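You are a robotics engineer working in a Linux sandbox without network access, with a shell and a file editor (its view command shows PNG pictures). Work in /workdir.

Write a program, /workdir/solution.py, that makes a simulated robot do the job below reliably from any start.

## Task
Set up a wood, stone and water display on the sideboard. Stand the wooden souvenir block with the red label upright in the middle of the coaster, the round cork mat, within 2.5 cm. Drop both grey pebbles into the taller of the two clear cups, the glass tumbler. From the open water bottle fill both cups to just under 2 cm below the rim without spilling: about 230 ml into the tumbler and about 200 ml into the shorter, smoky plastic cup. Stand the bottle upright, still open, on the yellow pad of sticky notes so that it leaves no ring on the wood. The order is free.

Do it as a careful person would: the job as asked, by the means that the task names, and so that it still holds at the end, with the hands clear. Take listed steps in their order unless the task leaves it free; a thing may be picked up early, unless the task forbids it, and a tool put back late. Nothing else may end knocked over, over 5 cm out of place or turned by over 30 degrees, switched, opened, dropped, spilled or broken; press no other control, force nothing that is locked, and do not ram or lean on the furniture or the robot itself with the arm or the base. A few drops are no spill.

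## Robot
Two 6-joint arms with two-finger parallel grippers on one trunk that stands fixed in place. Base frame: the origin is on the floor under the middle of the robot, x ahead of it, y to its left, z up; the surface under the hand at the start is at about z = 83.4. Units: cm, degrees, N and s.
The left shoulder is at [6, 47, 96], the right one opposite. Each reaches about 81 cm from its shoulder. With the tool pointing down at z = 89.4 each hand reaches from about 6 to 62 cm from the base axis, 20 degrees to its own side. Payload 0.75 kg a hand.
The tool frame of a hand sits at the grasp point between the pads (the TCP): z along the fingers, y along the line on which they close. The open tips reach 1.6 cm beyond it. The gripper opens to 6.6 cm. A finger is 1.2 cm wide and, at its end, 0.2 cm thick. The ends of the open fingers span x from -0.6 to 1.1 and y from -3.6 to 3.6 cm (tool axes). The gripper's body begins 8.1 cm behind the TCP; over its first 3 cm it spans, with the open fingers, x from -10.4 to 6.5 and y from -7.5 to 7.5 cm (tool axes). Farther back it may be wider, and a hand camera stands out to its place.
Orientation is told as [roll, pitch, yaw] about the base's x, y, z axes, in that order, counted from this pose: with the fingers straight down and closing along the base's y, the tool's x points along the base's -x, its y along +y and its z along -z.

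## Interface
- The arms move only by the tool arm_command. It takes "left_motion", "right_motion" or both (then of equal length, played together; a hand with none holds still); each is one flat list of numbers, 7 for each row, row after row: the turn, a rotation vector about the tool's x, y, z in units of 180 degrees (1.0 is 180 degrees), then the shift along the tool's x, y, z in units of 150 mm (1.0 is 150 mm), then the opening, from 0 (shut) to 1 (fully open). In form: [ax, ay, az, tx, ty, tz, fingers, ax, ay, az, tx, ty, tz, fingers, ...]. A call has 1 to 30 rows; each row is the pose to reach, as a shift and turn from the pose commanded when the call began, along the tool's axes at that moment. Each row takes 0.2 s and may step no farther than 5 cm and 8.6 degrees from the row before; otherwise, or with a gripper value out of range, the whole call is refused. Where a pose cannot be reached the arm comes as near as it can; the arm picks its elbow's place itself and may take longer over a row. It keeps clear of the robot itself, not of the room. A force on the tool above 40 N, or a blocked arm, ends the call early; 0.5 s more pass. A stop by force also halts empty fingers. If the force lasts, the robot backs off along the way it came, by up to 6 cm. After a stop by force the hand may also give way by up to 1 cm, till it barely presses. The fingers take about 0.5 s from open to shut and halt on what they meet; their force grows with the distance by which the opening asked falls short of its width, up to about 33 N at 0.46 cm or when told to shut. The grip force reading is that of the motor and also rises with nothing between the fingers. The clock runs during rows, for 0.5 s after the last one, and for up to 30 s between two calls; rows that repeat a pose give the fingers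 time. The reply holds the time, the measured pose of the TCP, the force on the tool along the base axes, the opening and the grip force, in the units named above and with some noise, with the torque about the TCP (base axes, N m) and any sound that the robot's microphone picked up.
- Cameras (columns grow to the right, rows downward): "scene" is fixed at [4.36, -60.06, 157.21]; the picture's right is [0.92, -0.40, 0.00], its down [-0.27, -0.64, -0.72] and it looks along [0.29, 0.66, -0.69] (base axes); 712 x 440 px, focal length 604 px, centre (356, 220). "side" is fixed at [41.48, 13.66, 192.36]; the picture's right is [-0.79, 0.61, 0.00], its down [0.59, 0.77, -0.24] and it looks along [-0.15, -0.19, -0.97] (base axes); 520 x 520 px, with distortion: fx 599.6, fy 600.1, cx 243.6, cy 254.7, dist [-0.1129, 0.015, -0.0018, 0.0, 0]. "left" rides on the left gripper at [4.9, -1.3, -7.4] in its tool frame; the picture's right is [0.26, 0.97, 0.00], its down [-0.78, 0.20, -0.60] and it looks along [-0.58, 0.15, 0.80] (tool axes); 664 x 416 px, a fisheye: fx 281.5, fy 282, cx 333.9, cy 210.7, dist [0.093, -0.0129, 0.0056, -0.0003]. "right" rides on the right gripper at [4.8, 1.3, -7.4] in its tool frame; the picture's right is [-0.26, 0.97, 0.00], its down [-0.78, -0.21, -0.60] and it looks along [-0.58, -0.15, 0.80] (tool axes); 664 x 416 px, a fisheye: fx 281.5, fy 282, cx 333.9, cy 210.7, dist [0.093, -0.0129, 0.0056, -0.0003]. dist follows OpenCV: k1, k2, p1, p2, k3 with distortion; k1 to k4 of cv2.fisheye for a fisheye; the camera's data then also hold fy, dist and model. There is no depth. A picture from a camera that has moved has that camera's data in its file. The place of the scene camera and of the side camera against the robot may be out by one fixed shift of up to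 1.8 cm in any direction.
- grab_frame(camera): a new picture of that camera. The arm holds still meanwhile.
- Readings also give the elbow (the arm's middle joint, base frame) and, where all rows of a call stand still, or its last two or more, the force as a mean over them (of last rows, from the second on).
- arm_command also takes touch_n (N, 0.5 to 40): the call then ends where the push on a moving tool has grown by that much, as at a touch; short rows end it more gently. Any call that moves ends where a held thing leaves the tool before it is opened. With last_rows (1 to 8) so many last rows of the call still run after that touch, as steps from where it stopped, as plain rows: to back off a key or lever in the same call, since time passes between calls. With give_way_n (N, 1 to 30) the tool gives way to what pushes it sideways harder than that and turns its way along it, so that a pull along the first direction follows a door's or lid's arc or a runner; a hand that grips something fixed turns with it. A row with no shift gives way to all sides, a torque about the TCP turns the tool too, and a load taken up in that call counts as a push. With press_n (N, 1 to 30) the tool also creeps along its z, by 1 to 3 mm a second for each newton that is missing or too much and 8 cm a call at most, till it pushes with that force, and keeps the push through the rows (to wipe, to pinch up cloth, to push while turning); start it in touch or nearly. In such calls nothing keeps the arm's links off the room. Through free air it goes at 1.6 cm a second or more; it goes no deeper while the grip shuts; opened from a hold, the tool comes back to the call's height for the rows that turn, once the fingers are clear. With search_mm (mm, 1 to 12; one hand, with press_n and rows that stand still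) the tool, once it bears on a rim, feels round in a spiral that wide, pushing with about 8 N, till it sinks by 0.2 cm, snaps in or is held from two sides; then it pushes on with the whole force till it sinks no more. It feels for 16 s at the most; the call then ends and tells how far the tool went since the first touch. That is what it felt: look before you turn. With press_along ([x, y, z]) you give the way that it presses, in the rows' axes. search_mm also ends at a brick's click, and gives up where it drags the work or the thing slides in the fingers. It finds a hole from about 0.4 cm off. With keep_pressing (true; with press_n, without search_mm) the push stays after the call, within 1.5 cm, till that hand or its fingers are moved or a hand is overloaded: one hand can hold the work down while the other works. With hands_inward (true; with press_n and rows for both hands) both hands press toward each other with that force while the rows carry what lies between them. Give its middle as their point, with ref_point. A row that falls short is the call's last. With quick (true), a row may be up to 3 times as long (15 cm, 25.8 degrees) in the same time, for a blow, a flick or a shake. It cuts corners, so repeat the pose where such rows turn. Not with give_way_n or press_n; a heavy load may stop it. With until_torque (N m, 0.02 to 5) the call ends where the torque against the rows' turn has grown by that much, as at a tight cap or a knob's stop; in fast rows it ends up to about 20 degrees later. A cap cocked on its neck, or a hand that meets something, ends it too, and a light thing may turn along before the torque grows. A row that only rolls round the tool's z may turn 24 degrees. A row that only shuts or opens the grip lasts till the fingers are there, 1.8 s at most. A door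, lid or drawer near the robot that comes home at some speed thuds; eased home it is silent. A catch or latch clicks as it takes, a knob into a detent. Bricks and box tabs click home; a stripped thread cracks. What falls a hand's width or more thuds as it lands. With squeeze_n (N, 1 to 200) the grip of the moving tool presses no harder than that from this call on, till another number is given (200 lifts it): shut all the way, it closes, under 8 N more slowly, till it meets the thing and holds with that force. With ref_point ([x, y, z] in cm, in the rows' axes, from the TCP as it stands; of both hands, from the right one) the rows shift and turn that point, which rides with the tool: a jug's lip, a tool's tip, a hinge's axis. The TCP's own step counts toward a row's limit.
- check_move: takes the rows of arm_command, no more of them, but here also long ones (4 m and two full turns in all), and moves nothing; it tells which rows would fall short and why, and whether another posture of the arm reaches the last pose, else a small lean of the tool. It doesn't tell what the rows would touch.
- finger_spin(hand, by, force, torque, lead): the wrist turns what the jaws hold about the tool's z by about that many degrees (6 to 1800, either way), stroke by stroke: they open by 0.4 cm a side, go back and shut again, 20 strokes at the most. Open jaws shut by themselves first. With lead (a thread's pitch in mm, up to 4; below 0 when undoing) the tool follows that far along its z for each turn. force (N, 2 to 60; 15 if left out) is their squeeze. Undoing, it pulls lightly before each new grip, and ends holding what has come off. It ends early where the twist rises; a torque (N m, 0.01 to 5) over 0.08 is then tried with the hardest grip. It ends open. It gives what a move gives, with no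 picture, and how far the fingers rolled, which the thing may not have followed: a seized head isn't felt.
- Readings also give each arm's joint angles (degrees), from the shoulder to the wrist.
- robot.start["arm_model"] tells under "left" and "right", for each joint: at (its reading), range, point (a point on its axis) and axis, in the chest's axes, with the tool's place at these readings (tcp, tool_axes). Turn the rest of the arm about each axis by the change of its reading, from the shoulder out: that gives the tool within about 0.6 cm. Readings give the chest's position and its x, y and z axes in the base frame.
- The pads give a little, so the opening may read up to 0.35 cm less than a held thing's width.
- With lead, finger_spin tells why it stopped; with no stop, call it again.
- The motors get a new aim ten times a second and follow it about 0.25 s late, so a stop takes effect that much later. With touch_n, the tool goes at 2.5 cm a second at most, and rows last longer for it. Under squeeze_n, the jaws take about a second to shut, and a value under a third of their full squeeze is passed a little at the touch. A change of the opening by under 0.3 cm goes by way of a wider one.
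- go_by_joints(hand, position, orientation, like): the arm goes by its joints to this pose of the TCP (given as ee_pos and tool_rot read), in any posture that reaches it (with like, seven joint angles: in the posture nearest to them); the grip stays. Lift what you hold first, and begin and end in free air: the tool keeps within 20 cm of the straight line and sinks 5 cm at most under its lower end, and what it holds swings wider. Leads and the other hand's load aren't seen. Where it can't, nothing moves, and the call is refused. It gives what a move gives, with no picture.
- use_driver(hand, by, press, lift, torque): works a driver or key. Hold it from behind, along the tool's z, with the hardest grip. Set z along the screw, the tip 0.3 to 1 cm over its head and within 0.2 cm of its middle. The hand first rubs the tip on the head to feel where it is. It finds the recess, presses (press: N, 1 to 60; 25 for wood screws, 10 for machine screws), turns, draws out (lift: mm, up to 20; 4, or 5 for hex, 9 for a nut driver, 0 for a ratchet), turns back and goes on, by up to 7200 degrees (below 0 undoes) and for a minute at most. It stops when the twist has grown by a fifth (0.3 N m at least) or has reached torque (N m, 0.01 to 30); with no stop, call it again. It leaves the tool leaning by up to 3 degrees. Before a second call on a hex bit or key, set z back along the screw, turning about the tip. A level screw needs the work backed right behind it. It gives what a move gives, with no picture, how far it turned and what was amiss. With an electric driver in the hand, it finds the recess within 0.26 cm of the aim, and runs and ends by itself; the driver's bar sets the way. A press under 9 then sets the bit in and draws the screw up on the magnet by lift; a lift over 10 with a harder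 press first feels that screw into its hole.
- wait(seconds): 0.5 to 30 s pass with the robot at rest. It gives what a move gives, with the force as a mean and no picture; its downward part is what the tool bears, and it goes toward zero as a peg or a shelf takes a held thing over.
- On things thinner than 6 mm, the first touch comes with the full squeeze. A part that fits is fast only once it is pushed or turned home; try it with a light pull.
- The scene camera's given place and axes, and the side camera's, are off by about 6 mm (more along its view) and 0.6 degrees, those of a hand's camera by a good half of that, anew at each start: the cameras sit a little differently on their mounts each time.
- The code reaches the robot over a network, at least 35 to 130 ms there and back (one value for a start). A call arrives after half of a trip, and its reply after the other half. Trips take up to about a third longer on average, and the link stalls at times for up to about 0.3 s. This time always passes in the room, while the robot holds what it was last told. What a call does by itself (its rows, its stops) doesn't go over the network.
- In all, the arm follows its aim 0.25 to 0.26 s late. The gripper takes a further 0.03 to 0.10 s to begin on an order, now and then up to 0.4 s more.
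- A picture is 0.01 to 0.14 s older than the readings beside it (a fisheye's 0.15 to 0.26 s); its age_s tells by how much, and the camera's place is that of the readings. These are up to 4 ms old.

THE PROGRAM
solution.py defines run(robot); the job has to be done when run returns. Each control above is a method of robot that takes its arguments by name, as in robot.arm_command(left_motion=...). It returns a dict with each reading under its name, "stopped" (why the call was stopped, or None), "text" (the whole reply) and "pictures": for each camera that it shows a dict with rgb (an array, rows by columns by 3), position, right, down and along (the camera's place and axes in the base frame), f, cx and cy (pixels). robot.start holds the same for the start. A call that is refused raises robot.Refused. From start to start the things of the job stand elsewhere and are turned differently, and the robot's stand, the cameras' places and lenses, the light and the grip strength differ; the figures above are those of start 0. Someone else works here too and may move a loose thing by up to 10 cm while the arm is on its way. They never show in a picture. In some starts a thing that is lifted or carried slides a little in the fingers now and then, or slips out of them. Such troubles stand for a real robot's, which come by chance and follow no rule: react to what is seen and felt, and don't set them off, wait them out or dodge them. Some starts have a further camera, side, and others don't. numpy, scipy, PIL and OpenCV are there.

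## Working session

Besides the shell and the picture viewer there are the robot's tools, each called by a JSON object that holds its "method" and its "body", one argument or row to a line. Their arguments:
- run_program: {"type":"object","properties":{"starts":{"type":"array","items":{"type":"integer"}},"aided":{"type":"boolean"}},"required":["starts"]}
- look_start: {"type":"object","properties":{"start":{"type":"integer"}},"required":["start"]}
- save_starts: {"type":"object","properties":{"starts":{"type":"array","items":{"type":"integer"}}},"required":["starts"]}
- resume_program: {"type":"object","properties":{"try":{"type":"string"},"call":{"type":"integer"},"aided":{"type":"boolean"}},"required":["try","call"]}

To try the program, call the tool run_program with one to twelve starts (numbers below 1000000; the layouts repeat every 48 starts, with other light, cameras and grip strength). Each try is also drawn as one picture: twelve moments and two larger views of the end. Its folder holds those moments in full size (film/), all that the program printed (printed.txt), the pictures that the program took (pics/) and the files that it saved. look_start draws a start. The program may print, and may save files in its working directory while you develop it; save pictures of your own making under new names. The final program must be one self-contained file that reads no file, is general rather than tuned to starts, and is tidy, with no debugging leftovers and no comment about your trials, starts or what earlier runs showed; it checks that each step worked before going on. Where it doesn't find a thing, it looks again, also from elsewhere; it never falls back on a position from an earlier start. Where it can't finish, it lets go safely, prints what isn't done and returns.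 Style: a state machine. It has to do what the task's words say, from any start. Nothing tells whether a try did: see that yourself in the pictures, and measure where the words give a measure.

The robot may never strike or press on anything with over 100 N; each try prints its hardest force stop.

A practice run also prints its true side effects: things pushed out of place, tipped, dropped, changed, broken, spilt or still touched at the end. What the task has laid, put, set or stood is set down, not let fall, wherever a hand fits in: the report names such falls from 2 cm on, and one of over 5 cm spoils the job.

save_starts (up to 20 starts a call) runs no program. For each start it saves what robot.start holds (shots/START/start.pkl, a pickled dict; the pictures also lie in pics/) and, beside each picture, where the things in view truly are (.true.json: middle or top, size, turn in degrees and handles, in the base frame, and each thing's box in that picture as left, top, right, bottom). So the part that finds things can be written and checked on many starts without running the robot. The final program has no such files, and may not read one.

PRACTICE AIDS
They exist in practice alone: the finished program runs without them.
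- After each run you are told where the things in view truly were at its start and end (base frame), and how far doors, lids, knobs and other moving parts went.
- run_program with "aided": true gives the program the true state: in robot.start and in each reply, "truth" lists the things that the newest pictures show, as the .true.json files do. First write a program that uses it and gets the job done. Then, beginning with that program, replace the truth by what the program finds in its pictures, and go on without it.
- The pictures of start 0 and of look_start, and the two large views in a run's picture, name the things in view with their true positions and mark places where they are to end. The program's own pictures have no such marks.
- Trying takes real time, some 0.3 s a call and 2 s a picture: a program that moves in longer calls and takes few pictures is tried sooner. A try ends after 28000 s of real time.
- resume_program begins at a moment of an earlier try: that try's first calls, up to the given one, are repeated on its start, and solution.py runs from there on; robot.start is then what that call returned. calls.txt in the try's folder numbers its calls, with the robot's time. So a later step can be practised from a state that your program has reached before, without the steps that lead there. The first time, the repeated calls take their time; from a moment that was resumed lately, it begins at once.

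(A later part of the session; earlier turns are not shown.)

{"method": "run_program", "body": {
  "starts": [157,159,156,140,146,132],
  "aided": true
}}

```text
start 157: the program ran to its end; ended at 235 s after 174 calls; force stops 0; side effects: none; picture: runs/024_start157/film.png
truly, at the start (base frame, cm): wooden souvenir block middle [39.8, -7.1, 89.7], turned -90.0 degrees; coaster top [33.3, 17.3, 84.0], turned 32.0 degrees; pebble middle [35.7, -34.4, 84.1], turned -117.0 degrees; tumbler middle [29.3, -15.9, 88.0], turned 165.0 degrees; pebble middle [31.7, -34.0, 84.1], turned -99.0 degrees; water bottle middle [39.1, -28.2, 94.1], turned -98.0 degrees; clear pen cup middle [52.0, -17.8, 87.2], turned 58.0 degrees; sticky notes middle [49.2, -29.7, 83.9], turned -96.0 degrees; model ship middle [45.2, 58.0, 103.6], turned -90.0 degrees; forest picture block middle [39.5, 49.7, 87.4], turned -90.0 degrees; right light bar button middle [52.2, -59.3, 95.6], slid to -0.0 (shut 0.0, open 0.3); lid middle [47.0, -50.1, 84.1], turned -90.0 degrees; coaster middle [33.3, 17.3, 83.7], turned 32.0 degrees; brass trophy middle [50.0, -6.0, 93.1], turned -90.0 degrees
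truly, at the end (base frame, cm): wooden souvenir block middle [39.8, -7.1, 89.7], turned -90.0 degrees; coaster top [33.3, 17.3, 84.0], turned 32.0 degrees; pebble middle [30.4, -15.2, 85.2], turned -154.0 degrees; tumbler middle [29.4, -16.0, 88.0], turned 163.0 degrees; pebble middle [27.5, -15.2, 85.3], turned -165.0 degrees; water bottle middle [39.1, -28.2, 94.1], turned -98.0 degrees; clear pen cup middle [52.0, -17.8, 87.2], turned 58.0 degrees; sticky notes middle [49.2, -29.7, 83.9], turned -96.0 degrees; model ship middle [45.2, 58.0, 103.6], turned -90.0 degrees; forest picture block middle [39.5, 49.7, 87.4], turned -90.0 degrees; right light bar button middle [52.2, -59.3, 95.6], slid to -0.0 (shut 0.0, open 0.3); lid middle [47.0, -50.1, 84.1], turned -90.0 degrees; coaster middle [33.3, 17.3, 83.7], turned 32.0 degrees
truly, parts that move: right light bar button slides from 0 (shut) to 3 (open) mm: -0 at the start, -0 to -0 on the way, -0 at the end; keepsake chest lid turns from 0 (shut) to 92 (open) degrees: -0 at the start, -0 to -0 on the way, -0 at the end; keepsake chest drawer slides from 0 (shut) to 90 (open) mm: 0 at the start, 0 to 0 on the way, 0 at the end; sideboard drawer slides from 0 (shut) to 195 (open) mm: 0 at the start, 0 to 0 on the way, 0 at the end
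Trouble: the right arm stopped: stopped in row 4 (right hand): the held thing left the tool; the commanded pose is now the measured one.
Trouble: the pebble 2 is not where it was.

start 159: the program ran to its end; ended at 330 s after 265 calls; force stops 0; side effects: none; picture: runs/024_start159/film.png
truly, at the start (base frame, cm): wooden souvenir block middle [36.1, 1.4, 89.7], turned -90.0 degrees; coaster top [35.6, 22.5, 84.0], turned 71.0 degrees; pebble middle [29.5, -25.1, 84.1], turned 36.0 degrees; tumbler middle [37.2, -10.8, 88.0], turned 1.0 degrees; pebble middle [51.1, -31.5, 84.1], turned -97.0 degrees; water bottle middle [37.5, -34.2, 94.1], turned -76.0 degrees; clear pen cup middle [49.9, -10.0, 87.2], turned 157.0 degrees; sticky notes middle [49.3, -22.2, 83.9], turned 58.0 degrees; model ship middle [45.3, 58.0, 103.6], turned -90.0 degrees; forest picture block middle [39.5, 49.7, 87.4], turned -90.0 degrees; lid middle [47.0, -41.2, 84.1], turned -90.0 degrees; right light bar button middle [52.2, -59.3, 95.6], slid to -0.0 (shut 0.0, open 0.3); keepsake chest lid middle [50.4, 18.6, 95.4], turned to -0.0 degrees (shut 0.0, open 92.0); coaster middle [35.6, 22.5, 83.7], turned 71.0 degrees; camera middle [48.5, 14.2, 101.1], turned -90.0 degrees
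truly, at the end (base frame, cm): wooden souvenir block middle [36.1, 1.4, 89.7], turned -90.0 degrees; coaster top [35.6, 22.5, 84.0], turned 71.0 degrees; pebble middle [38.7, -12.4, 85.6], turned -2.0 degrees; tumbler middle [37.2, -10.8, 88.0], turned 1.0 degrees; pebble middle [36.9, -10.4, 85.3], turned -113.0 degrees; water bottle middle [37.5, -34.2, 94.1], turned -76.0 degrees; clear pen cup middle [49.9, -10.0, 87.2], turned 157.0 degrees; sticky notes middle [49.3, -22.2, 83.9], turned 58.0 degrees; model ship middle [45.3, 58.0, 103.6], turned -90.0 degrees; forest picture block middle [39.5, 49.7, 87.4], turned -90.0 degrees; right light bar button middle [52.2, -59.3, 95.6], slid to -0.0 (shut 0.0, open 0.3); lid middle [47.0, -41.2, 84.1], turned -90.0 degrees; coaster middle [35.6, 22.5, 83.7], turned 71.0 degrees; keepsake chest lid middle [50.4, 18.6, 95.4], turned to -0.0 degrees (shut 0.0, open 92.0); camera middle [48.5, 14.2, 101.1], turned -90.0 degrees
truly, parts that move: right light bar button slides from 0 (shut) to 3 (open) mm: -0 at the start, -0 to -0 on the way, -0 at the end; keepsake chest lid turns from 0 (shut) to 92 (open) degrees: -0 at the start, -0 to -0 on the way, -0 at the end; keepsake chest drawer slides from 0 (shut) to 90 (open) mm: 0 at the start, 0 to 0 on the way, 0 at the end; sideboard drawer slides from 0 (shut) to 195 (open) mm: 0 at the start, 0 to 0 on the way, 0 at the end
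Trouble: the pebble 2 is not where it was.
Trouble: the right arm stopped: stopped in row 5 (right hand): the held thing left the tool; the commanded pose is now the measured one.
Trouble: the right arm stopped: stopped in row 4 (right hand): the held thing left the tool; the commanded pose is now the measured one.
Trouble: the fingers found no hold on the pebble 2.

start 156: the program ran to its end; ended at 140 s after 108 calls; force stops 0; side effects: none; picture: runs/024_start156/film.png
truly, at the start (base frame, cm): wooden souvenir block middle [37.5, -8.9, 89.7], turned -90.0 degrees; coaster top [35.6, 20.2, 84.0], turned -80.0 degrees; pebble middle [30.9, -32.4, 84.1], turned 10.0 degrees; tumbler middle [39.9, -25.6, 88.0], turned -74.0 degrees; pebble middle [43.3, -17.1, 84.1], turned 24.0 degrees; water bottle middle [40.1, -37.7, 94.1], turned -153.0 degrees; clear pen cup middle [54.2, -15.9, 87.2], turned 80.0 degrees; sticky notes middle [52.8, -39.8, 83.9], turned 27.0 degrees; right light bar button middle [52.2, -54.3, 95.6], slid to -0.0 (shut 0.0, open 0.3); model ship middle [45.2, 63.0, 103.6], turned -90.0 degrees; lid middle [47.0, -48.3, 84.1], turned -90.0 degrees; forest picture block middle [39.5, 54.7, 87.4], turned -90.0 degrees; coaster middle [35.6, 20.2, 83.7], turned -80.0 degrees
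truly, at the end (base frame, cm): wooden souvenir block middle [37.5, -8.9, 89.7], turned -90.0 degrees; coaster top [35.6, 20.2, 84.0], turned -80.0 degrees; pebble middle [40.4, -25.4, 85.2], turned -139.0 degrees; tumbler middle [39.9, -25.6, 88.0], turned -74.0 degrees; pebble middle [38.6, -27.0, 85.3], turned 180.0 degrees; water bottle middle [40.1, -37.7, 94.1], turned -153.0 degrees; clear pen cup middle [54.2, -15.9, 87.2], turned 80.0 degrees; sticky notes middle [52.8, -39.8, 83.9], turned 27.0 degrees; model ship middle [45.2, 63.0, 103.6], turned -90.0 degrees; right light bar button middle [52.2, -54.3, 95.6], slid to -0.0 (shut 0.0, open 0.3); forest picture block middle [39.5, 54.7, 87.4], turned -90.0 degrees; lid middle [47.0, -48.3, 84.1], turned -90.0 degrees; coaster middle [35.6, 20.2, 83.7], turned -80.0 degrees
truly, parts that move: right light bar button slides from 0 (shut) to 3 (open) mm: -0 at the start, -0 to -0 on the way, -0 at the end; keepsake chest lid turns from 0 (shut) to 92 (open) degrees: -0 at the start, -0 to -0 on the way, -0 at the end; keepsake chest drawer slides from 0 (shut) to 90 (open) mm: 0 at the start, 0 to 0 on the way, 0 at the end; sideboard drawer slides from 0 (shut) to 195 (open) mm: 0 at the start, 0 to 0 on the way, 0 at the end

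start 140: the program ran to its end; ended at 294 s after 256 calls; force stops 0; side effects: none; picture: runs/024_start140/film.png
truly, at the start (base frame, cm): wooden souvenir block middle [43.4, -4.7, 89.7], turned -90.0 degrees; coaster top [35.4, 19.6, 84.0], turned -89.0 degrees; pebble middle [35.2, -28.9, 84.1], turned -26.0 degrees; tumbler middle [35.3, -19.9, 88.0], turned -176.0 degrees; pebble middle [42.4, -20.2, 84.1], turned -148.0 degrees; water bottle middle [39.6, -36.7, 94.1], turned 127.0 degrees; clear pen cup middle [54.2, -19.9, 87.2], turned 155.0 degrees; sticky notes middle [53.5, -33.2, 83.9], turned -22.0 degrees; model ship middle [50.3, 57.9, 103.6], turned -90.0 degrees; right light bar button middle [57.2, -59.3, 95.6], slid to -0.0 (shut 0.0, open 0.3); lid middle [48.6, -46.0, 84.1], turned -90.0 degrees; forest picture block middle [44.5, 49.7, 87.4], turned -90.0 degrees; coaster middle [35.4, 19.6, 83.7], turned -89.0 degrees
truly, at the end (base frame, cm): wooden souvenir block middle [43.4, -4.7, 89.7], turned -90.0 degrees; coaster top [35.4, 19.6, 84.0], turned -89.0 degrees; pebble middle [35.8, -28.5, 84.1], turned -25.0 degrees; tumbler middle [34.9, -22.6, 88.0], turned -179.0 degrees; pebble middle [35.8, -23.0, 85.3], turned -143.0 degrees; water bottle middle [40.7, -36.2, 94.1], turned 125.0 degrees; clear pen cup middle [54.2, -19.9, 87.2], turned 155.0 degrees; sticky notes middle [53.5, -33.2, 83.9], turned -22.0 degrees; model ship middle [50.3, 57.9, 103.6], turned -90.0 degrees; forest picture block middle [44.5, 49.7, 87.4], turned -90.0 degrees; lid middle [48.6, -46.0, 84.1], turned -90.0 degrees; right light bar button middle [57.2, -59.3, 95.6], slid to -0.0 (shut 0.0, open 0.3); coaster middle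 [35.4, 19.6, 83.7], turned -89.0 degrees
truly, parts that move: right light bar button slides from 0 (shut) to 3 (open) mm: -0 at the start, -0 to -0 on the way, -0 at the end; keepsake chest lid turns from 0 (shut) to 92 (open) degrees: -0 at the start, -0 to -0 on the way, -0 at the end; keepsake chest drawer slides from 0 (shut) to 90 (open) mm: 0 at the start, 0 to 0 on the way, 0 at the end; sideboard drawer slides from 0 (shut) to 195 (open) mm: 0 at the start, 0 to 0 on the way, 0 at the end
Trouble: the right arm stopped: stopped in row 2 (right hand): the held thing left the tool; the commanded pose is now the measured one.
Trouble: the right arm stopped: stopped in row 2 (right hand): the held thing left the tool; the commanded pose is now the measured one.
Trouble: the right arm stopped: stopped in row 4 (right hand): the held thing left the tool; the commanded pose is now the measured one.
Trouble: the tumbler is not where it was.
Trouble: the fingers found no hold on the pebble 2.
Trouble: no room to grasp the pebble.
Trouble: no room to grasp the pebble.
Trouble: no room to grasp the pebble.
Trouble: no room to grasp the pebble.
Not done: drop the other pebble into the tumbler.

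start 146: the program ran to its end; ended at 328 s after 296 calls; force stops 0; side effects: none; picture: runs/024_start146/film.png
truly, at the start (base frame, cm): wooden souvenir block middle [37.5, -4.0, 89.7], turned -90.0 degrees; coaster top [31.8, 14.3, 84.0], turned 135.0 degrees; pebble middle [33.6, -25.3, 84.1], turned 179.0 degrees; tumbler middle [30.2, -15.6, 88.0], turned 93.0 degrees; pebble middle [50.9, -22.8, 84.1], turned 171.0 degrees; water bottle middle [41.0, -31.5, 94.1], turned 73.0 degrees; clear pen cup middle [47.6, -10.4, 87.2], turned -127.0 degrees; sticky notes middle [52.5, -34.8, 83.9], turned -63.0 degrees; model ship middle [45.3, 68.0, 103.6], turned -90.0 degrees; right light bar button middle [52.2, -49.3, 95.6], slid to -0.0 (shut 0.0, open 0.3); forest picture block middle [39.5, 59.7, 87.4], turned -90.0 degrees; lid middle [47.0, -43.4, 84.1], turned -90.0 degrees; keepsake chest lid middle [50.4, 16.4, 95.4], turned to -0.0 degrees (shut 0.0, open 92.0); camera middle [48.5, 12.0, 101.1], turned -90.0 degrees; brass trophy middle [50.0, 0.7, 93.1], turned -90.0 degrees
truly, at the end (base frame, cm): wooden souvenir block middle [37.5, -4.0, 89.7], turned -90.0 degrees; coaster top [31.8, 14.3, 84.0], turned 135.0 degrees; pebble middle [29.7, -16.3, 85.3], turned 85.0 degrees; tumbler middle [30.2, -15.6, 88.0], turned 93.0 degrees; pebble middle [31.6, -17.3, 85.3], turned 128.0 degrees; water bottle middle [41.0, -31.5, 94.1], turned 73.0 degrees; clear pen cup middle [47.6, -10.4, 87.2], turned -127.0 degrees; sticky notes middle [52.5, -34.8, 83.9], turned -63.0 degrees; right light bar button middle [52.2, -49.3, 95.6], slid to -0.0 (shut 0.0, open 0.3); model ship middle [45.3, 68.0, 103.6], turned -90.0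 degrees; forest picture block middle [39.5, 59.7, 87.4], turned -90.0 degrees; lid middle [47.0, -43.4, 84.1], turned -90.0 degrees; keepsake chest lid middle [50.4, 16.4, 95.4], turned to -0.0 degrees (shut 0.0, open 92.0); camera middle [48.5, 12.0, 101.1], turned -90.0 degrees
truly, parts that move: right light bar button slides from 0 (shut) to 3 (open) mm: -0 at the start, -0 to -0 on the way, -0 at the end; keepsake chest lid turns from 0 (shut) to 92 (open) degrees: -0 at the start, -0 to -0 on the way, -0 at the end; keepsake chest drawer slides from 0 (shut) to 90 (open) mm: 0 at the start, 0 to 0 on the way, 0 at the end; sideboard drawer slides from 0 (shut) to 195 (open) mm: 0 at the start, 0 to 0 on the way, 0 at the end
Trouble: the right arm stopped: stopped in row 5 (right hand): the held thing left the tool; the commanded pose is now the measured one.
Trouble: the fingers found no hold on the pebble 1.
Trouble: the fingers found no hold on the pebble 2.
Trouble: the fingers found no hold on the pebble 2.
Trouble: the fingers found no hold on the pebble 2.

start 132: the program ran to its end; ended at 122 s after 85 calls; force stops 0; side effects: none; picture: runs/024_start132/film.png
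truly, at the start (base frame, cm): wooden souvenir block middle [37.5, -7.9, 89.7], turned -90.0 degrees; coaster top [31.6, 8.9, 84.0], turned -34.0 degrees; pebble middle [34.0, -27.9, 84.1], turned -126.0 degrees; tumbler middle [35.9, -19.3, 88.0], turned -93.0 degrees; pebble middle [39.6, -28.2, 84.1], turned -43.0 degrees; water bottle middle [39.9, -35.1, 94.1], turned 7.0 degrees; clear pen cup middle [48.9, -18.2, 87.2], turned -66.0 degrees; sticky notes middle [53.1, -33.1, 83.9], turned 39.0 degrees; model ship middle [45.3, 63.0, 103.6], turned -90.0 degrees; forest picture block middle [39.5, 54.7, 87.4], turned -90.0 degrees; right light bar button middle [52.2, -54.3, 95.6], slid to -0.0 (shut 0.0, open 0.3); lid middle [47.0, -47.3, 84.1], turned -90.0 degrees; brass trophy middle [50.0, -3.2, 93.1], turned -90.0 degrees
truly, at the end (base frame, cm): wooden souvenir block middle [37.5, -7.9, 89.7], turned -90.0 degrees; coaster top [31.6, 8.9, 84.0], turned -34.0 degrees; pebble middle [34.3, -18.8, 85.2], turned -51.0 degrees; tumbler middle [35.9, -19.3, 88.0], turned -93.0 degrees; pebble middle [39.6, -28.2, 84.1], turned -43.0 degrees; water bottle middle [39.9, -35.1, 94.1], turned 7.0 degrees; clear pen cup middle [48.9, -18.2, 87.2], turned -66.0 degrees; sticky notes middle [53.1, -33.1, 83.9], turned 39.0 degrees; model ship middle [45.3, 63.0, 103.6], turned -90.0 degrees; right light bar button middle [52.2, -54.3, 95.6], slid to -0.0 (shut 0.0, open 0.3); forest picture block middle [39.5, 54.7, 87.4], turned -90.0 degrees; lid middle [47.0, -47.3, 84.1], turned -90.0 degrees
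truly, parts that move: right light bar button slides from 0 (shut) to 3 (open) mm: -0 at the start, -0 to -0 on the way, -0 at the end; keepsake chest lid turns from 0 (shut) to 92 (open) degrees: -0 at the start, -0 to -0 on the way, -0 at the end; keepsake chest drawer slides from 0 (shut) to 90 (open) mm: 0 at the start, 0 to 0 on the way, 0 at the end; sideboard drawer slides from 0 (shut) to 195 (open) mm: 0 at the start, 0 to 0 on the way, 0 at the end
Trouble: no room to grasp the pebble.
Trouble: no room to grasp the pebble.
Trouble: no room to grasp the pebble.
Trouble: no room to grasp the pebble.
Trouble: no room to grasp the pebble.
Trouble: the pebble 2 is not where it was.
Not done: drop one pebble into the tumbler.
```

```bash
cd /workdir; for s in 159 146; do echo "## $s"; grep -E "touch_down|shift| grasp r|!!|MOVED|choice grasp|range (9|10|11) " runs/024_start$s/dev.txt | grep -v "3.5 *\]" | sed -e 's/scores \[.*\] err/err/' -e 's/  */ /g' -e 's/shift \[[^]]*\]/shift/' -e 's/Trouble: the//' | cut -c1-125 | head -48; done
```

```text
## 159
 33 32.1 choice grasp the pebble cost 3.8 [150. 90. 0.] q [ 19. 23. 83. 0. 74. -131.]
 49 77.5 shift [ 0. -0. -0.46] err [ 0.12 -0.1 0.18] 0.4deg F [ 5. 2. 12.] w 4.65
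 49 77.5 touch_down right err [ 0.12 -0.1 0.18] 0.4deg F [ 5. 2. 12.] w 4.65 above [ 0.12 -0.1 0.25]
 50 78.4 shift [ 0. -0. -0.3] err [ 0.09 -0.11 -0.12] 0.3deg F [-1. -2. 5.] w 4.63
 51 79.2 shift [ 0. -0. -0.15] err [ 0.03 -0.05 -0.27] 0.2deg F [-0. -1. 4.] w 4.63
 52 80.0 shift [-0. 0. -0.15] err [-0.07 -0.08 -0.42] 0.2deg F [-2. -2. 1.] w 4.58
 53 80.8 shift [-0. 0. -0.15] err [-0.08 -0.08 -0.52] 0.3deg F [-6. -3. 1.] w 4.58
 54 81.7 shift [-0. 0. -0.15] err [-0.14 -0.11 -0.67] 0.5deg F [-3. -3. -1.] w 4.58
 55 82.5 shift [-0. 0. -0.15] err [-0.24 -0.14 -0.82] 0.8deg F [-8. -3. -1.] w 4.58
 56 83.3 shift [-0. 0. -0.15] err [-0.31 -0.16 -0.97] 1.0deg F [-10. -4. -1.] w 4.58
 57 83.3 spot pebble 1 v14 right range 10 err [-0.79 -0.86 -0.54] yaw -3 tilt 0.0
 58 84.7 shift [ 0.32 -0.52 -0. ] err [-0.23 -0.25 -0.47] 0.4deg F [-16. -7. 0.] w 4.58
 60 85.5 spot pebble 1 v15 right range 11 err [-0.81 -0.88 -0.56] yaw -4 tilt 0.1
 62 89.9 grasp right err [-0.17 -0.12 -0.45] 0.6deg F [-12. -4. 2.] w 1.97
 80 112.4 TRUTH MOVED pebble2.0 [36.7, -10.8, 93.6] -> [37.0, -10.9, 85.3] tilt 0
 80 112.4 choice grasp the pebble cost 0.7 [82.5 90. 0. ] q [ 44. -3. 119. 0. 64. -38.]
 95 129.2 shift [-0. -0. -0.32] err [ 0.08 -0.04 0.04] 0.3deg F [ 0. -1. 12.] w 4.62
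 95 129.2 touch_down right err [ 0.08 -0.04 0.04] 0.3deg F [ 0. -1. 12.] w 4.62 above [ 0.08 -0.04 -0.04]
 96 130.0 shift [-0. -0. -0.3] err [ 0.08 -0.04 -0.26] 0.3deg F [3. 2. 4.] w 4.55
 97 130.8 shift [ 0. 0. -0.15] err [-0.07 -0.14 -0.41] 0.3deg F [-2. -1. 0.] w 4.56
 98 131.6 shift [ 0. 0. -0.15] err [-0.19 -0.26 -0.56] 0.8deg F [-3. -5. -2.] w 4.56
 99 132.4 shift [ 0. 0. -0.15] err [-0.3 -0.4 -0.71] 1.3deg F [-2. -4. -3.] w 4.56
100 133.2 shift [ 0. 0. -0.15] err [-0.3 -0.4 -0.82] 1.4deg F [-4. -3. -6.] w 4.56
101 133.2 spot pebble 2 v21 right range 11 scores [0.39 0.35 0.34 0.21 0.37] NONE
101 133.2 !!  pebble 2 is not where it was.
112 150.4 choice grasp the pebble cost 2.0 [-105. 80. 0.] q [ 47. 4. 112. -5. 74. 154.]
127 168.6 shift [-0.07 0. -0.41] err [ 0.01 -0.19 0.06] 0.5deg F [ 1. -2. 17.] w 4.73
127 168.6 touch_down right err [ 0.01 -0.19 0.06] 0.5deg F [ 1. -2. 17.] w 4.73 above [ 0.01 -0.19 0.07]
128 169.4 shift [-0.05 0. -0.3 ] err [ 0.02 -0.18 -0.19] 0.4deg F [ 1. -1. 9.] w 4.70
129 170.2 shift [-0.05 0. -0.3 ] err [-0. -0.21 -0.48] 0.4deg F [-3. -4. -2.] w 4.67
130 171.0 shift [-0.03 0. -0.15] err [-0.07 -0.28 -0.61] 0.6deg F [-2. -3. -2.] w 4.68
131 171.8 shift [-0.03 -0. -0.15] err [-0.16 -0.34 -0.75] 0.9deg F [-2. -3. -4.] w 4.68
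132 172.7 shift [-0.03 -0. -0.15] err [-0.18 -0.37 -0.85] 1.1deg F [-2. -2. -4.] w 4.68
133 172.7 spot pebble 2 v26 right range 10 err [-0.31 -0.47 0.14] yaw 31 tilt 0.1
134 173.9 shift [ 0.68 0.07 -0.13] err [-0.13 -0.5 -0.39] 0.6deg F [ -8. -10. -0.] w 4.68
136 174.7 spot pebble 2 v27 right range 11 err [-0.32 -0.46 0.18] yaw 33 tilt 0.1
137 175.9 shift [ 0.49 -0.02 -0.09] err [-0.11 -0.41 -0.37] 0.5deg F [ -9. -10. 0.] w 4.68
139 176.7 spot pebble 2 v28 right range 11 err [-0.3 -0.43 0.16] yaw 34 tilt 0.1
141 181.0 grasp right err [-0.1 -0.33 -0.31] 0.6deg F [-6. -9. 2.] w 1.92
142 182.6 !!  right arm stopped: stopped in row 5 (right hand): the held thing left the tool; the commanded pose is now the m
149 191.9 TRUTH MOVED pebble3.0 [29.5, -25.1, 84.1] -> [29.3, -25.5, 84.1] tilt 0
152 197.0 choice grasp the pebble cost 1.1 [-97.5 80. 0. ] q [ 48. 3. 112. -6. 73. 147.]
166 216.0 shift [-0.06 0. -0.36] err [0.03 0.03 0.02] 0.3deg F [ 3. 4. 13.] w 4.65
166 216.0 touch_down right err [0.03 0.03 0.02] 0.3deg F [ 3. 4. 13.] w 4.65 above [ 0.03 0.03 -0.02]
167 216.8 shift [-0.05 0. -0.3 ] err [-0.02 0.03 -0.28] 0.2deg F [2. 4. 3.] w 4.63
168 217.7 shift [-0.03 -0. -0.15] err [-0.07 -0.12 -0.41] 0.3deg F [2. 4. 1.] w 4.64
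169 218.5 shift [-0.03 -0. -0.15] err [-0.12 -0.17 -0.55] 0.5deg F [ 4. 5. -0.] w 4.64
170 219.3 shift [-0.03 -0. -0.15] err [-0.24 -0.31 -0.65] 0.9deg F [ 1. 2. -2.] w 4.64
## 146
 33 29.6 choice grasp the pebble cost 3.7 [-60. 80. 0.] q [ 33. 33. 68. -10. 80. 95.]
 48 70.6 shift [-0.15 0. -0.84] err [ 0.01 0.05 -0.14] 0.2deg F [-5. -1. 8.] w 4.68
 48 70.6 touch_down right err [ 0.01 0.05 -0.14] 0.2deg F [-5. -1. 8.] w 4.68 above [0.01 0.05 0.46]
 49 71.4 shift [-0.05 0. -0.3 ] err [-0.02 0.03 -0.44] 0.1deg F [0. 2. 6.] w 4.64
 50 72.1 shift [-0.03 0. -0.15] err [-0.04 0.05 -0.59] 0.1deg F [1. 1. 4.] w 4.62
 51 72.9 shift [-0.03 -0. -0.15] err [-0.06 -0.07 -0.74] 0.1deg F [-7. -4. 1.] w 4.62
 52 73.6 shift [-0.03 -0. -0.15] err [-0.08 -0.09 -0.89] 0.2deg F [-3. -1. -1.] w 4.63
 53 74.4 shift [-0.03 -0. -0.15] err [-0.14 -0.13 -1.04] 0.5deg F [-7. -5. -1.] w 4.63
 54 75.1 shift [-0.03 -0. -0.15] err [-0.14 -0.24 -1.14] 0.7deg F [-10. -6. -2.] w 4.59
 55 75.9 shift [-0.03 -0. -0.15] err [-0.23 -0.3 -1.28] 1.0deg F [-13. -8. -3.] w 4.59
 56 75.9 spot pebble 1 v14 right range 10 err [ 0.06 -0.31 -0.05] yaw 89 tilt 0.1
 57 77.0 shift [ 0.5 0.48 -0.09] err [-0.04 -0.48 -0.68] 0.4deg F [-18. -12. -1.] w 4.59
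 59 77.7 spot pebble 1 v15 right range 11 err [ 0.04 -0.4 -0.18] yaw 89 tilt 0.1
 60 78.8 shift [ 0.67 0.07 -0.12] err [ 0.01 -0.38 -0.75] 0.3deg F [-18. -13. -1.] w 4.59
 62 79.6 spot pebble 1 v16 right range 11 err [ 0. -0.33 -0.07] yaw 90 tilt 0.0
 64 83.9 grasp right err [ 0.01 -0.31 -0.78] 0.3deg F [-3. -3. 2.] w 1.96
 65 85.3 !!  right arm stopped: stopped in row 5 (right hand): the held thing left the tool; the commanded pose is now the me
 75 100.5 choice grasp the pebble cost 3.6 [-60. 80. 0.] q [ 33. 33. 68. -10. 80. 95.]
 93 124.3 shift [-0.19 0.01 -1.06] err [ 0.2 0.08 -0.27] 0.5deg F [3. 2. 7.] w 4.64
 93 124.3 touch_down right err [ 0.2 0.08 -0.27] 0.5deg F [3. 2. 7.] w 4.64 above [0.2 0.08 0.46]
 94 125.0 shift [-0.05 0. -0.3 ] err [ 0.17 0.06 -0.57] 0.4deg F [3. 1. 3.] w 4.56
 95 125.8 shift [-0.03 0. -0.15] err [ 0.14 0.04 -0.72] 0.3deg F [ 0. -1. 2.] w 4.56
 96 126.5 shift [-0.03 -0. -0.15] err [ 0. -0.07 -0.86] 0.4deg F [-6. -4. -0.] w 4.61
 97 127.3 shift [-0.03 -0. -0.15] err [-0.01 -0.08 -0.96] 0.5deg F [-4. -3. -2.] w 4.61
 98 128.0 shift [-0.03 -0. -0.15] err [-0.12 -0.16 -1.11] 0.8deg F [-9. -7. -3.] w 4.61
 99 128.8 shift [-0.03 -0. -0.15] err [-0.18 -0.2 -1.26] 1.0deg F [-6. -5. -4.] w 4.61
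100 129.5 shift [-0.03 -0. -0.15] err [-0.24 -0.2 -1.36] 1.2deg F [-10. -8. -5.] w 4.61
101 129.5 spot pebble 1 v21 right range 10 err [ 0.05 -0.17 0.02] yaw 89 tilt 0.0
102 130.7 shift [ 0.46 0.52 -0.08] err [-0.1 -0.16 -0.48] 0.3deg F [-18. -12. -1.] w 4.61
104 131.5 spot pebble 1 v22 right range 11 err [ 0.01 -0.33 -0.15] yaw 90 tilt 0.1
105 132.6 shift [ 0.61 0. -0.11] err [-0.01 -0. -0.36] 0.3deg F [-18. -13. -1.] w 4.61
108 137.3 !!  fingers found no hold on the pebble 1.
112 142.7 choice grasp the pebble cost 3.1 [-60. 80. 0.] q [ 33. 33. 67. -10. 80. 95.]
130 157.6 shift [-0.16 0.01 -0.87] err [ 0.02 -0.06 -0.17] 0.6deg F [-6. -4. 4.] w 4.48
130 157.6 touch_down right err [ 0.02 -0.06 -0.17] 0.6deg F [-6. -4. 4.] w 4.48 above [ 0.02 -0.06 0.47]
131 158.4 shift [-0.03 0. -0.15] err [ 0.01 -0.04 -0.33] 0.5deg F [-9. -6. 2.] w 4.52
132 159.1 shift [-0.03 0. -0.15] err [-0.15 -0.03 -0.44] 0.1deg F [-15. -10. 0.] w 4.56
133 159.9 shift [-0.03 -0. -0.15] err [-0.17 -0.05 -0.59] 0.1deg F [-8. -4. -0.] w 4.56
134 160.6 shift [-0.03 -0. -0.15] err [-0.21 -0.09 -0.69] 0.2deg F [-16. -10. 0.] w 4.56
135 161.4 shift [-0.03 -0. -0.15] err [-0.22 -0.1 -0.79] 0.4deg F [-12. -7. -2.] w 4.56
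136 161.4 spot pebble 1 v26 right range 10 err [ 0.09 -0.32 -0.14] yaw 92 tilt 0.1
137 162.7 shift [ 0.45 0.5 -0.08] err [-0.2 -0.28 -0.6 ] 0.3deg F [-19. -12. -1.] w 4.56
139 163.4 spot pebble 1 v27 right range 11 err [-0.01 -0.24 -0.15] yaw 152 tilt 0.0
140 164.6 shift [ 0.43 0.04 -0.08] err [-0.08 -0.2 -0.57] 0.3deg F [-18. -12. 0.] w 4.56
142 165.3 spot pebble 1 v28 right range 11 err [ 0.04 -0.25 -0.07] yaw -88 tilt 0.0
144 169.4 grasp right err [-0.05 -0.18 -0.61] 0.2deg F [-2. -3. 3.] w 1.97
156 185.4 TRUTH MOVED pebble2.0 [30.6, -16.3, 93.9] -> [31.3, -16.7, 85.3] tilt 164
156 185.4 choice grasp the pebble cost 4.5 [22.5 42. 0. ] q [ 61. -20. 159. -89. 28. 117.]
```

```bash
cd /workdir && ls && wc -l src/*.py && diff -r src v/src_run023 | head -200
```

```text
build.sh
dev
pics
runs
shots
solution.py
src
start0
v
    87 src/00_head.py
   155 src/10_view.py
    54 src/20_arm.py
   111 src/30_calib.py
   263 src/40_shapes.py
   208 src/50_plan.py
   102 src/55_scene.py
   296 src/60_hand.py
   178 src/70_choose.py
   140 src/80_water.py
   477 src/90_job.py
  2071 total
diff -r src/00_head.py v/src_run023/00_head.py
17c17
< FULL_OPENING, FULL_SQUEEZE = 6.6, 200
---
> FULL_OPENING = 6.6
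diff -r src/60_hand.py v/src_run023/60_hand.py
66,71c66,68
<     def grasp(self, name, origin, axes, width, forces):
<         """Shut the fingers on a thing at a pose, with the first force that brings them within a range of widths."""
<         for force in forces:
<             self.set_fingers(0.0, squeeze_n=force)
<             if self.width < width[1]:
<                 break
---
>     def grasp(self, name, origin, axes, width, force):
>         """Shut the fingers on a thing at a pose, which should leave them within a range of widths."""
>         self.set_fingers(0.0, squeeze_n=force)
200,203c197,199
<         height = self.pose[0][2]
<         for _ in range(7):
<             if self.force[2] > -5.0 and self.pose[0][2] < height + 0.1:
<                 self.shift((0.3 if self.force[2] > 6 else 0.15) * UP)
---
>         for _ in range(3):
>             if self.force[2] > 1.0:
>                 self.shift(0.3 * UP)
274c270
<         if opening != self.opening or options:
---
>         if opening != self.opening:
diff -r src/70_choose.py v/src_run023/70_choose.py
75c75
<     grasps += [((0, HEADSTOCK_Y, 11.0), dip, roll, 1.0, 3.0) for dip in 90 + span(60, 7.5) for roll in (0, 180)]
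---
>     grasps += [((0, HEADSTOCK_Y, 11.0), dip, roll, 1.0, 3.0) for dip in range(30, 151, 15) for roll in (0, 180)]
diff -r src/90_job.py v/src_run023/90_job.py
284c284
<         hand.grasp("block", origin, axes, (width - 0.7, width + 0.7), [FULL_SQUEEZE])
---
>         hand.grasp("block", origin, axes, (width - 0.7, width + 0.7), 200)
323,339c323
<         return self.pinch_pebble
< 
<     def pinch_pebble(self):
<         """Bring the narrow fingertips abreast of the pebble's middle and shut them gently, or it would shoot out."""
<         hand, name = self.right, self.task
<         wanted = PEBBLE_HEIGHT / 2 * UP - pebble_way(np.zeros(3), hand.goal[1])[3]
<         for tries_left in (3, 2, 1, 0):
<             view = hand.look(still=False)
<             origin, axes = self.confirm(name, view)
<             sight = view.camera.pixels(origin + PEBBLE_HEIGHT / 2 * UP)
<             error = view.camera.ground(sight, view.tcp[2] + wanted[2] - TABLE) - view.tcp - wanted
<             along, across = (error @ view.tool)[:2]
<             if (abs(along) < 0.17 and abs(across) < 0.6) or not tries_left:
<                 break
<             hand.shift(error * min(1.0, 0.7 / np.linalg.norm(error)))
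<             hand.rest(0.7)
<         hand.grasp(name, origin, axes, (1.0, 3.2), [7, 14, 25])
---
>         hand.grasp(name, origin, axes, (1.0, 3.2), 30)
406c390
<         hand.grasp("bottle", origin, axes, (5.4, 6.4), [FULL_SQUEEZE])
---
>         hand.grasp("bottle", origin, axes, (5.4, 6.4), 200)
```

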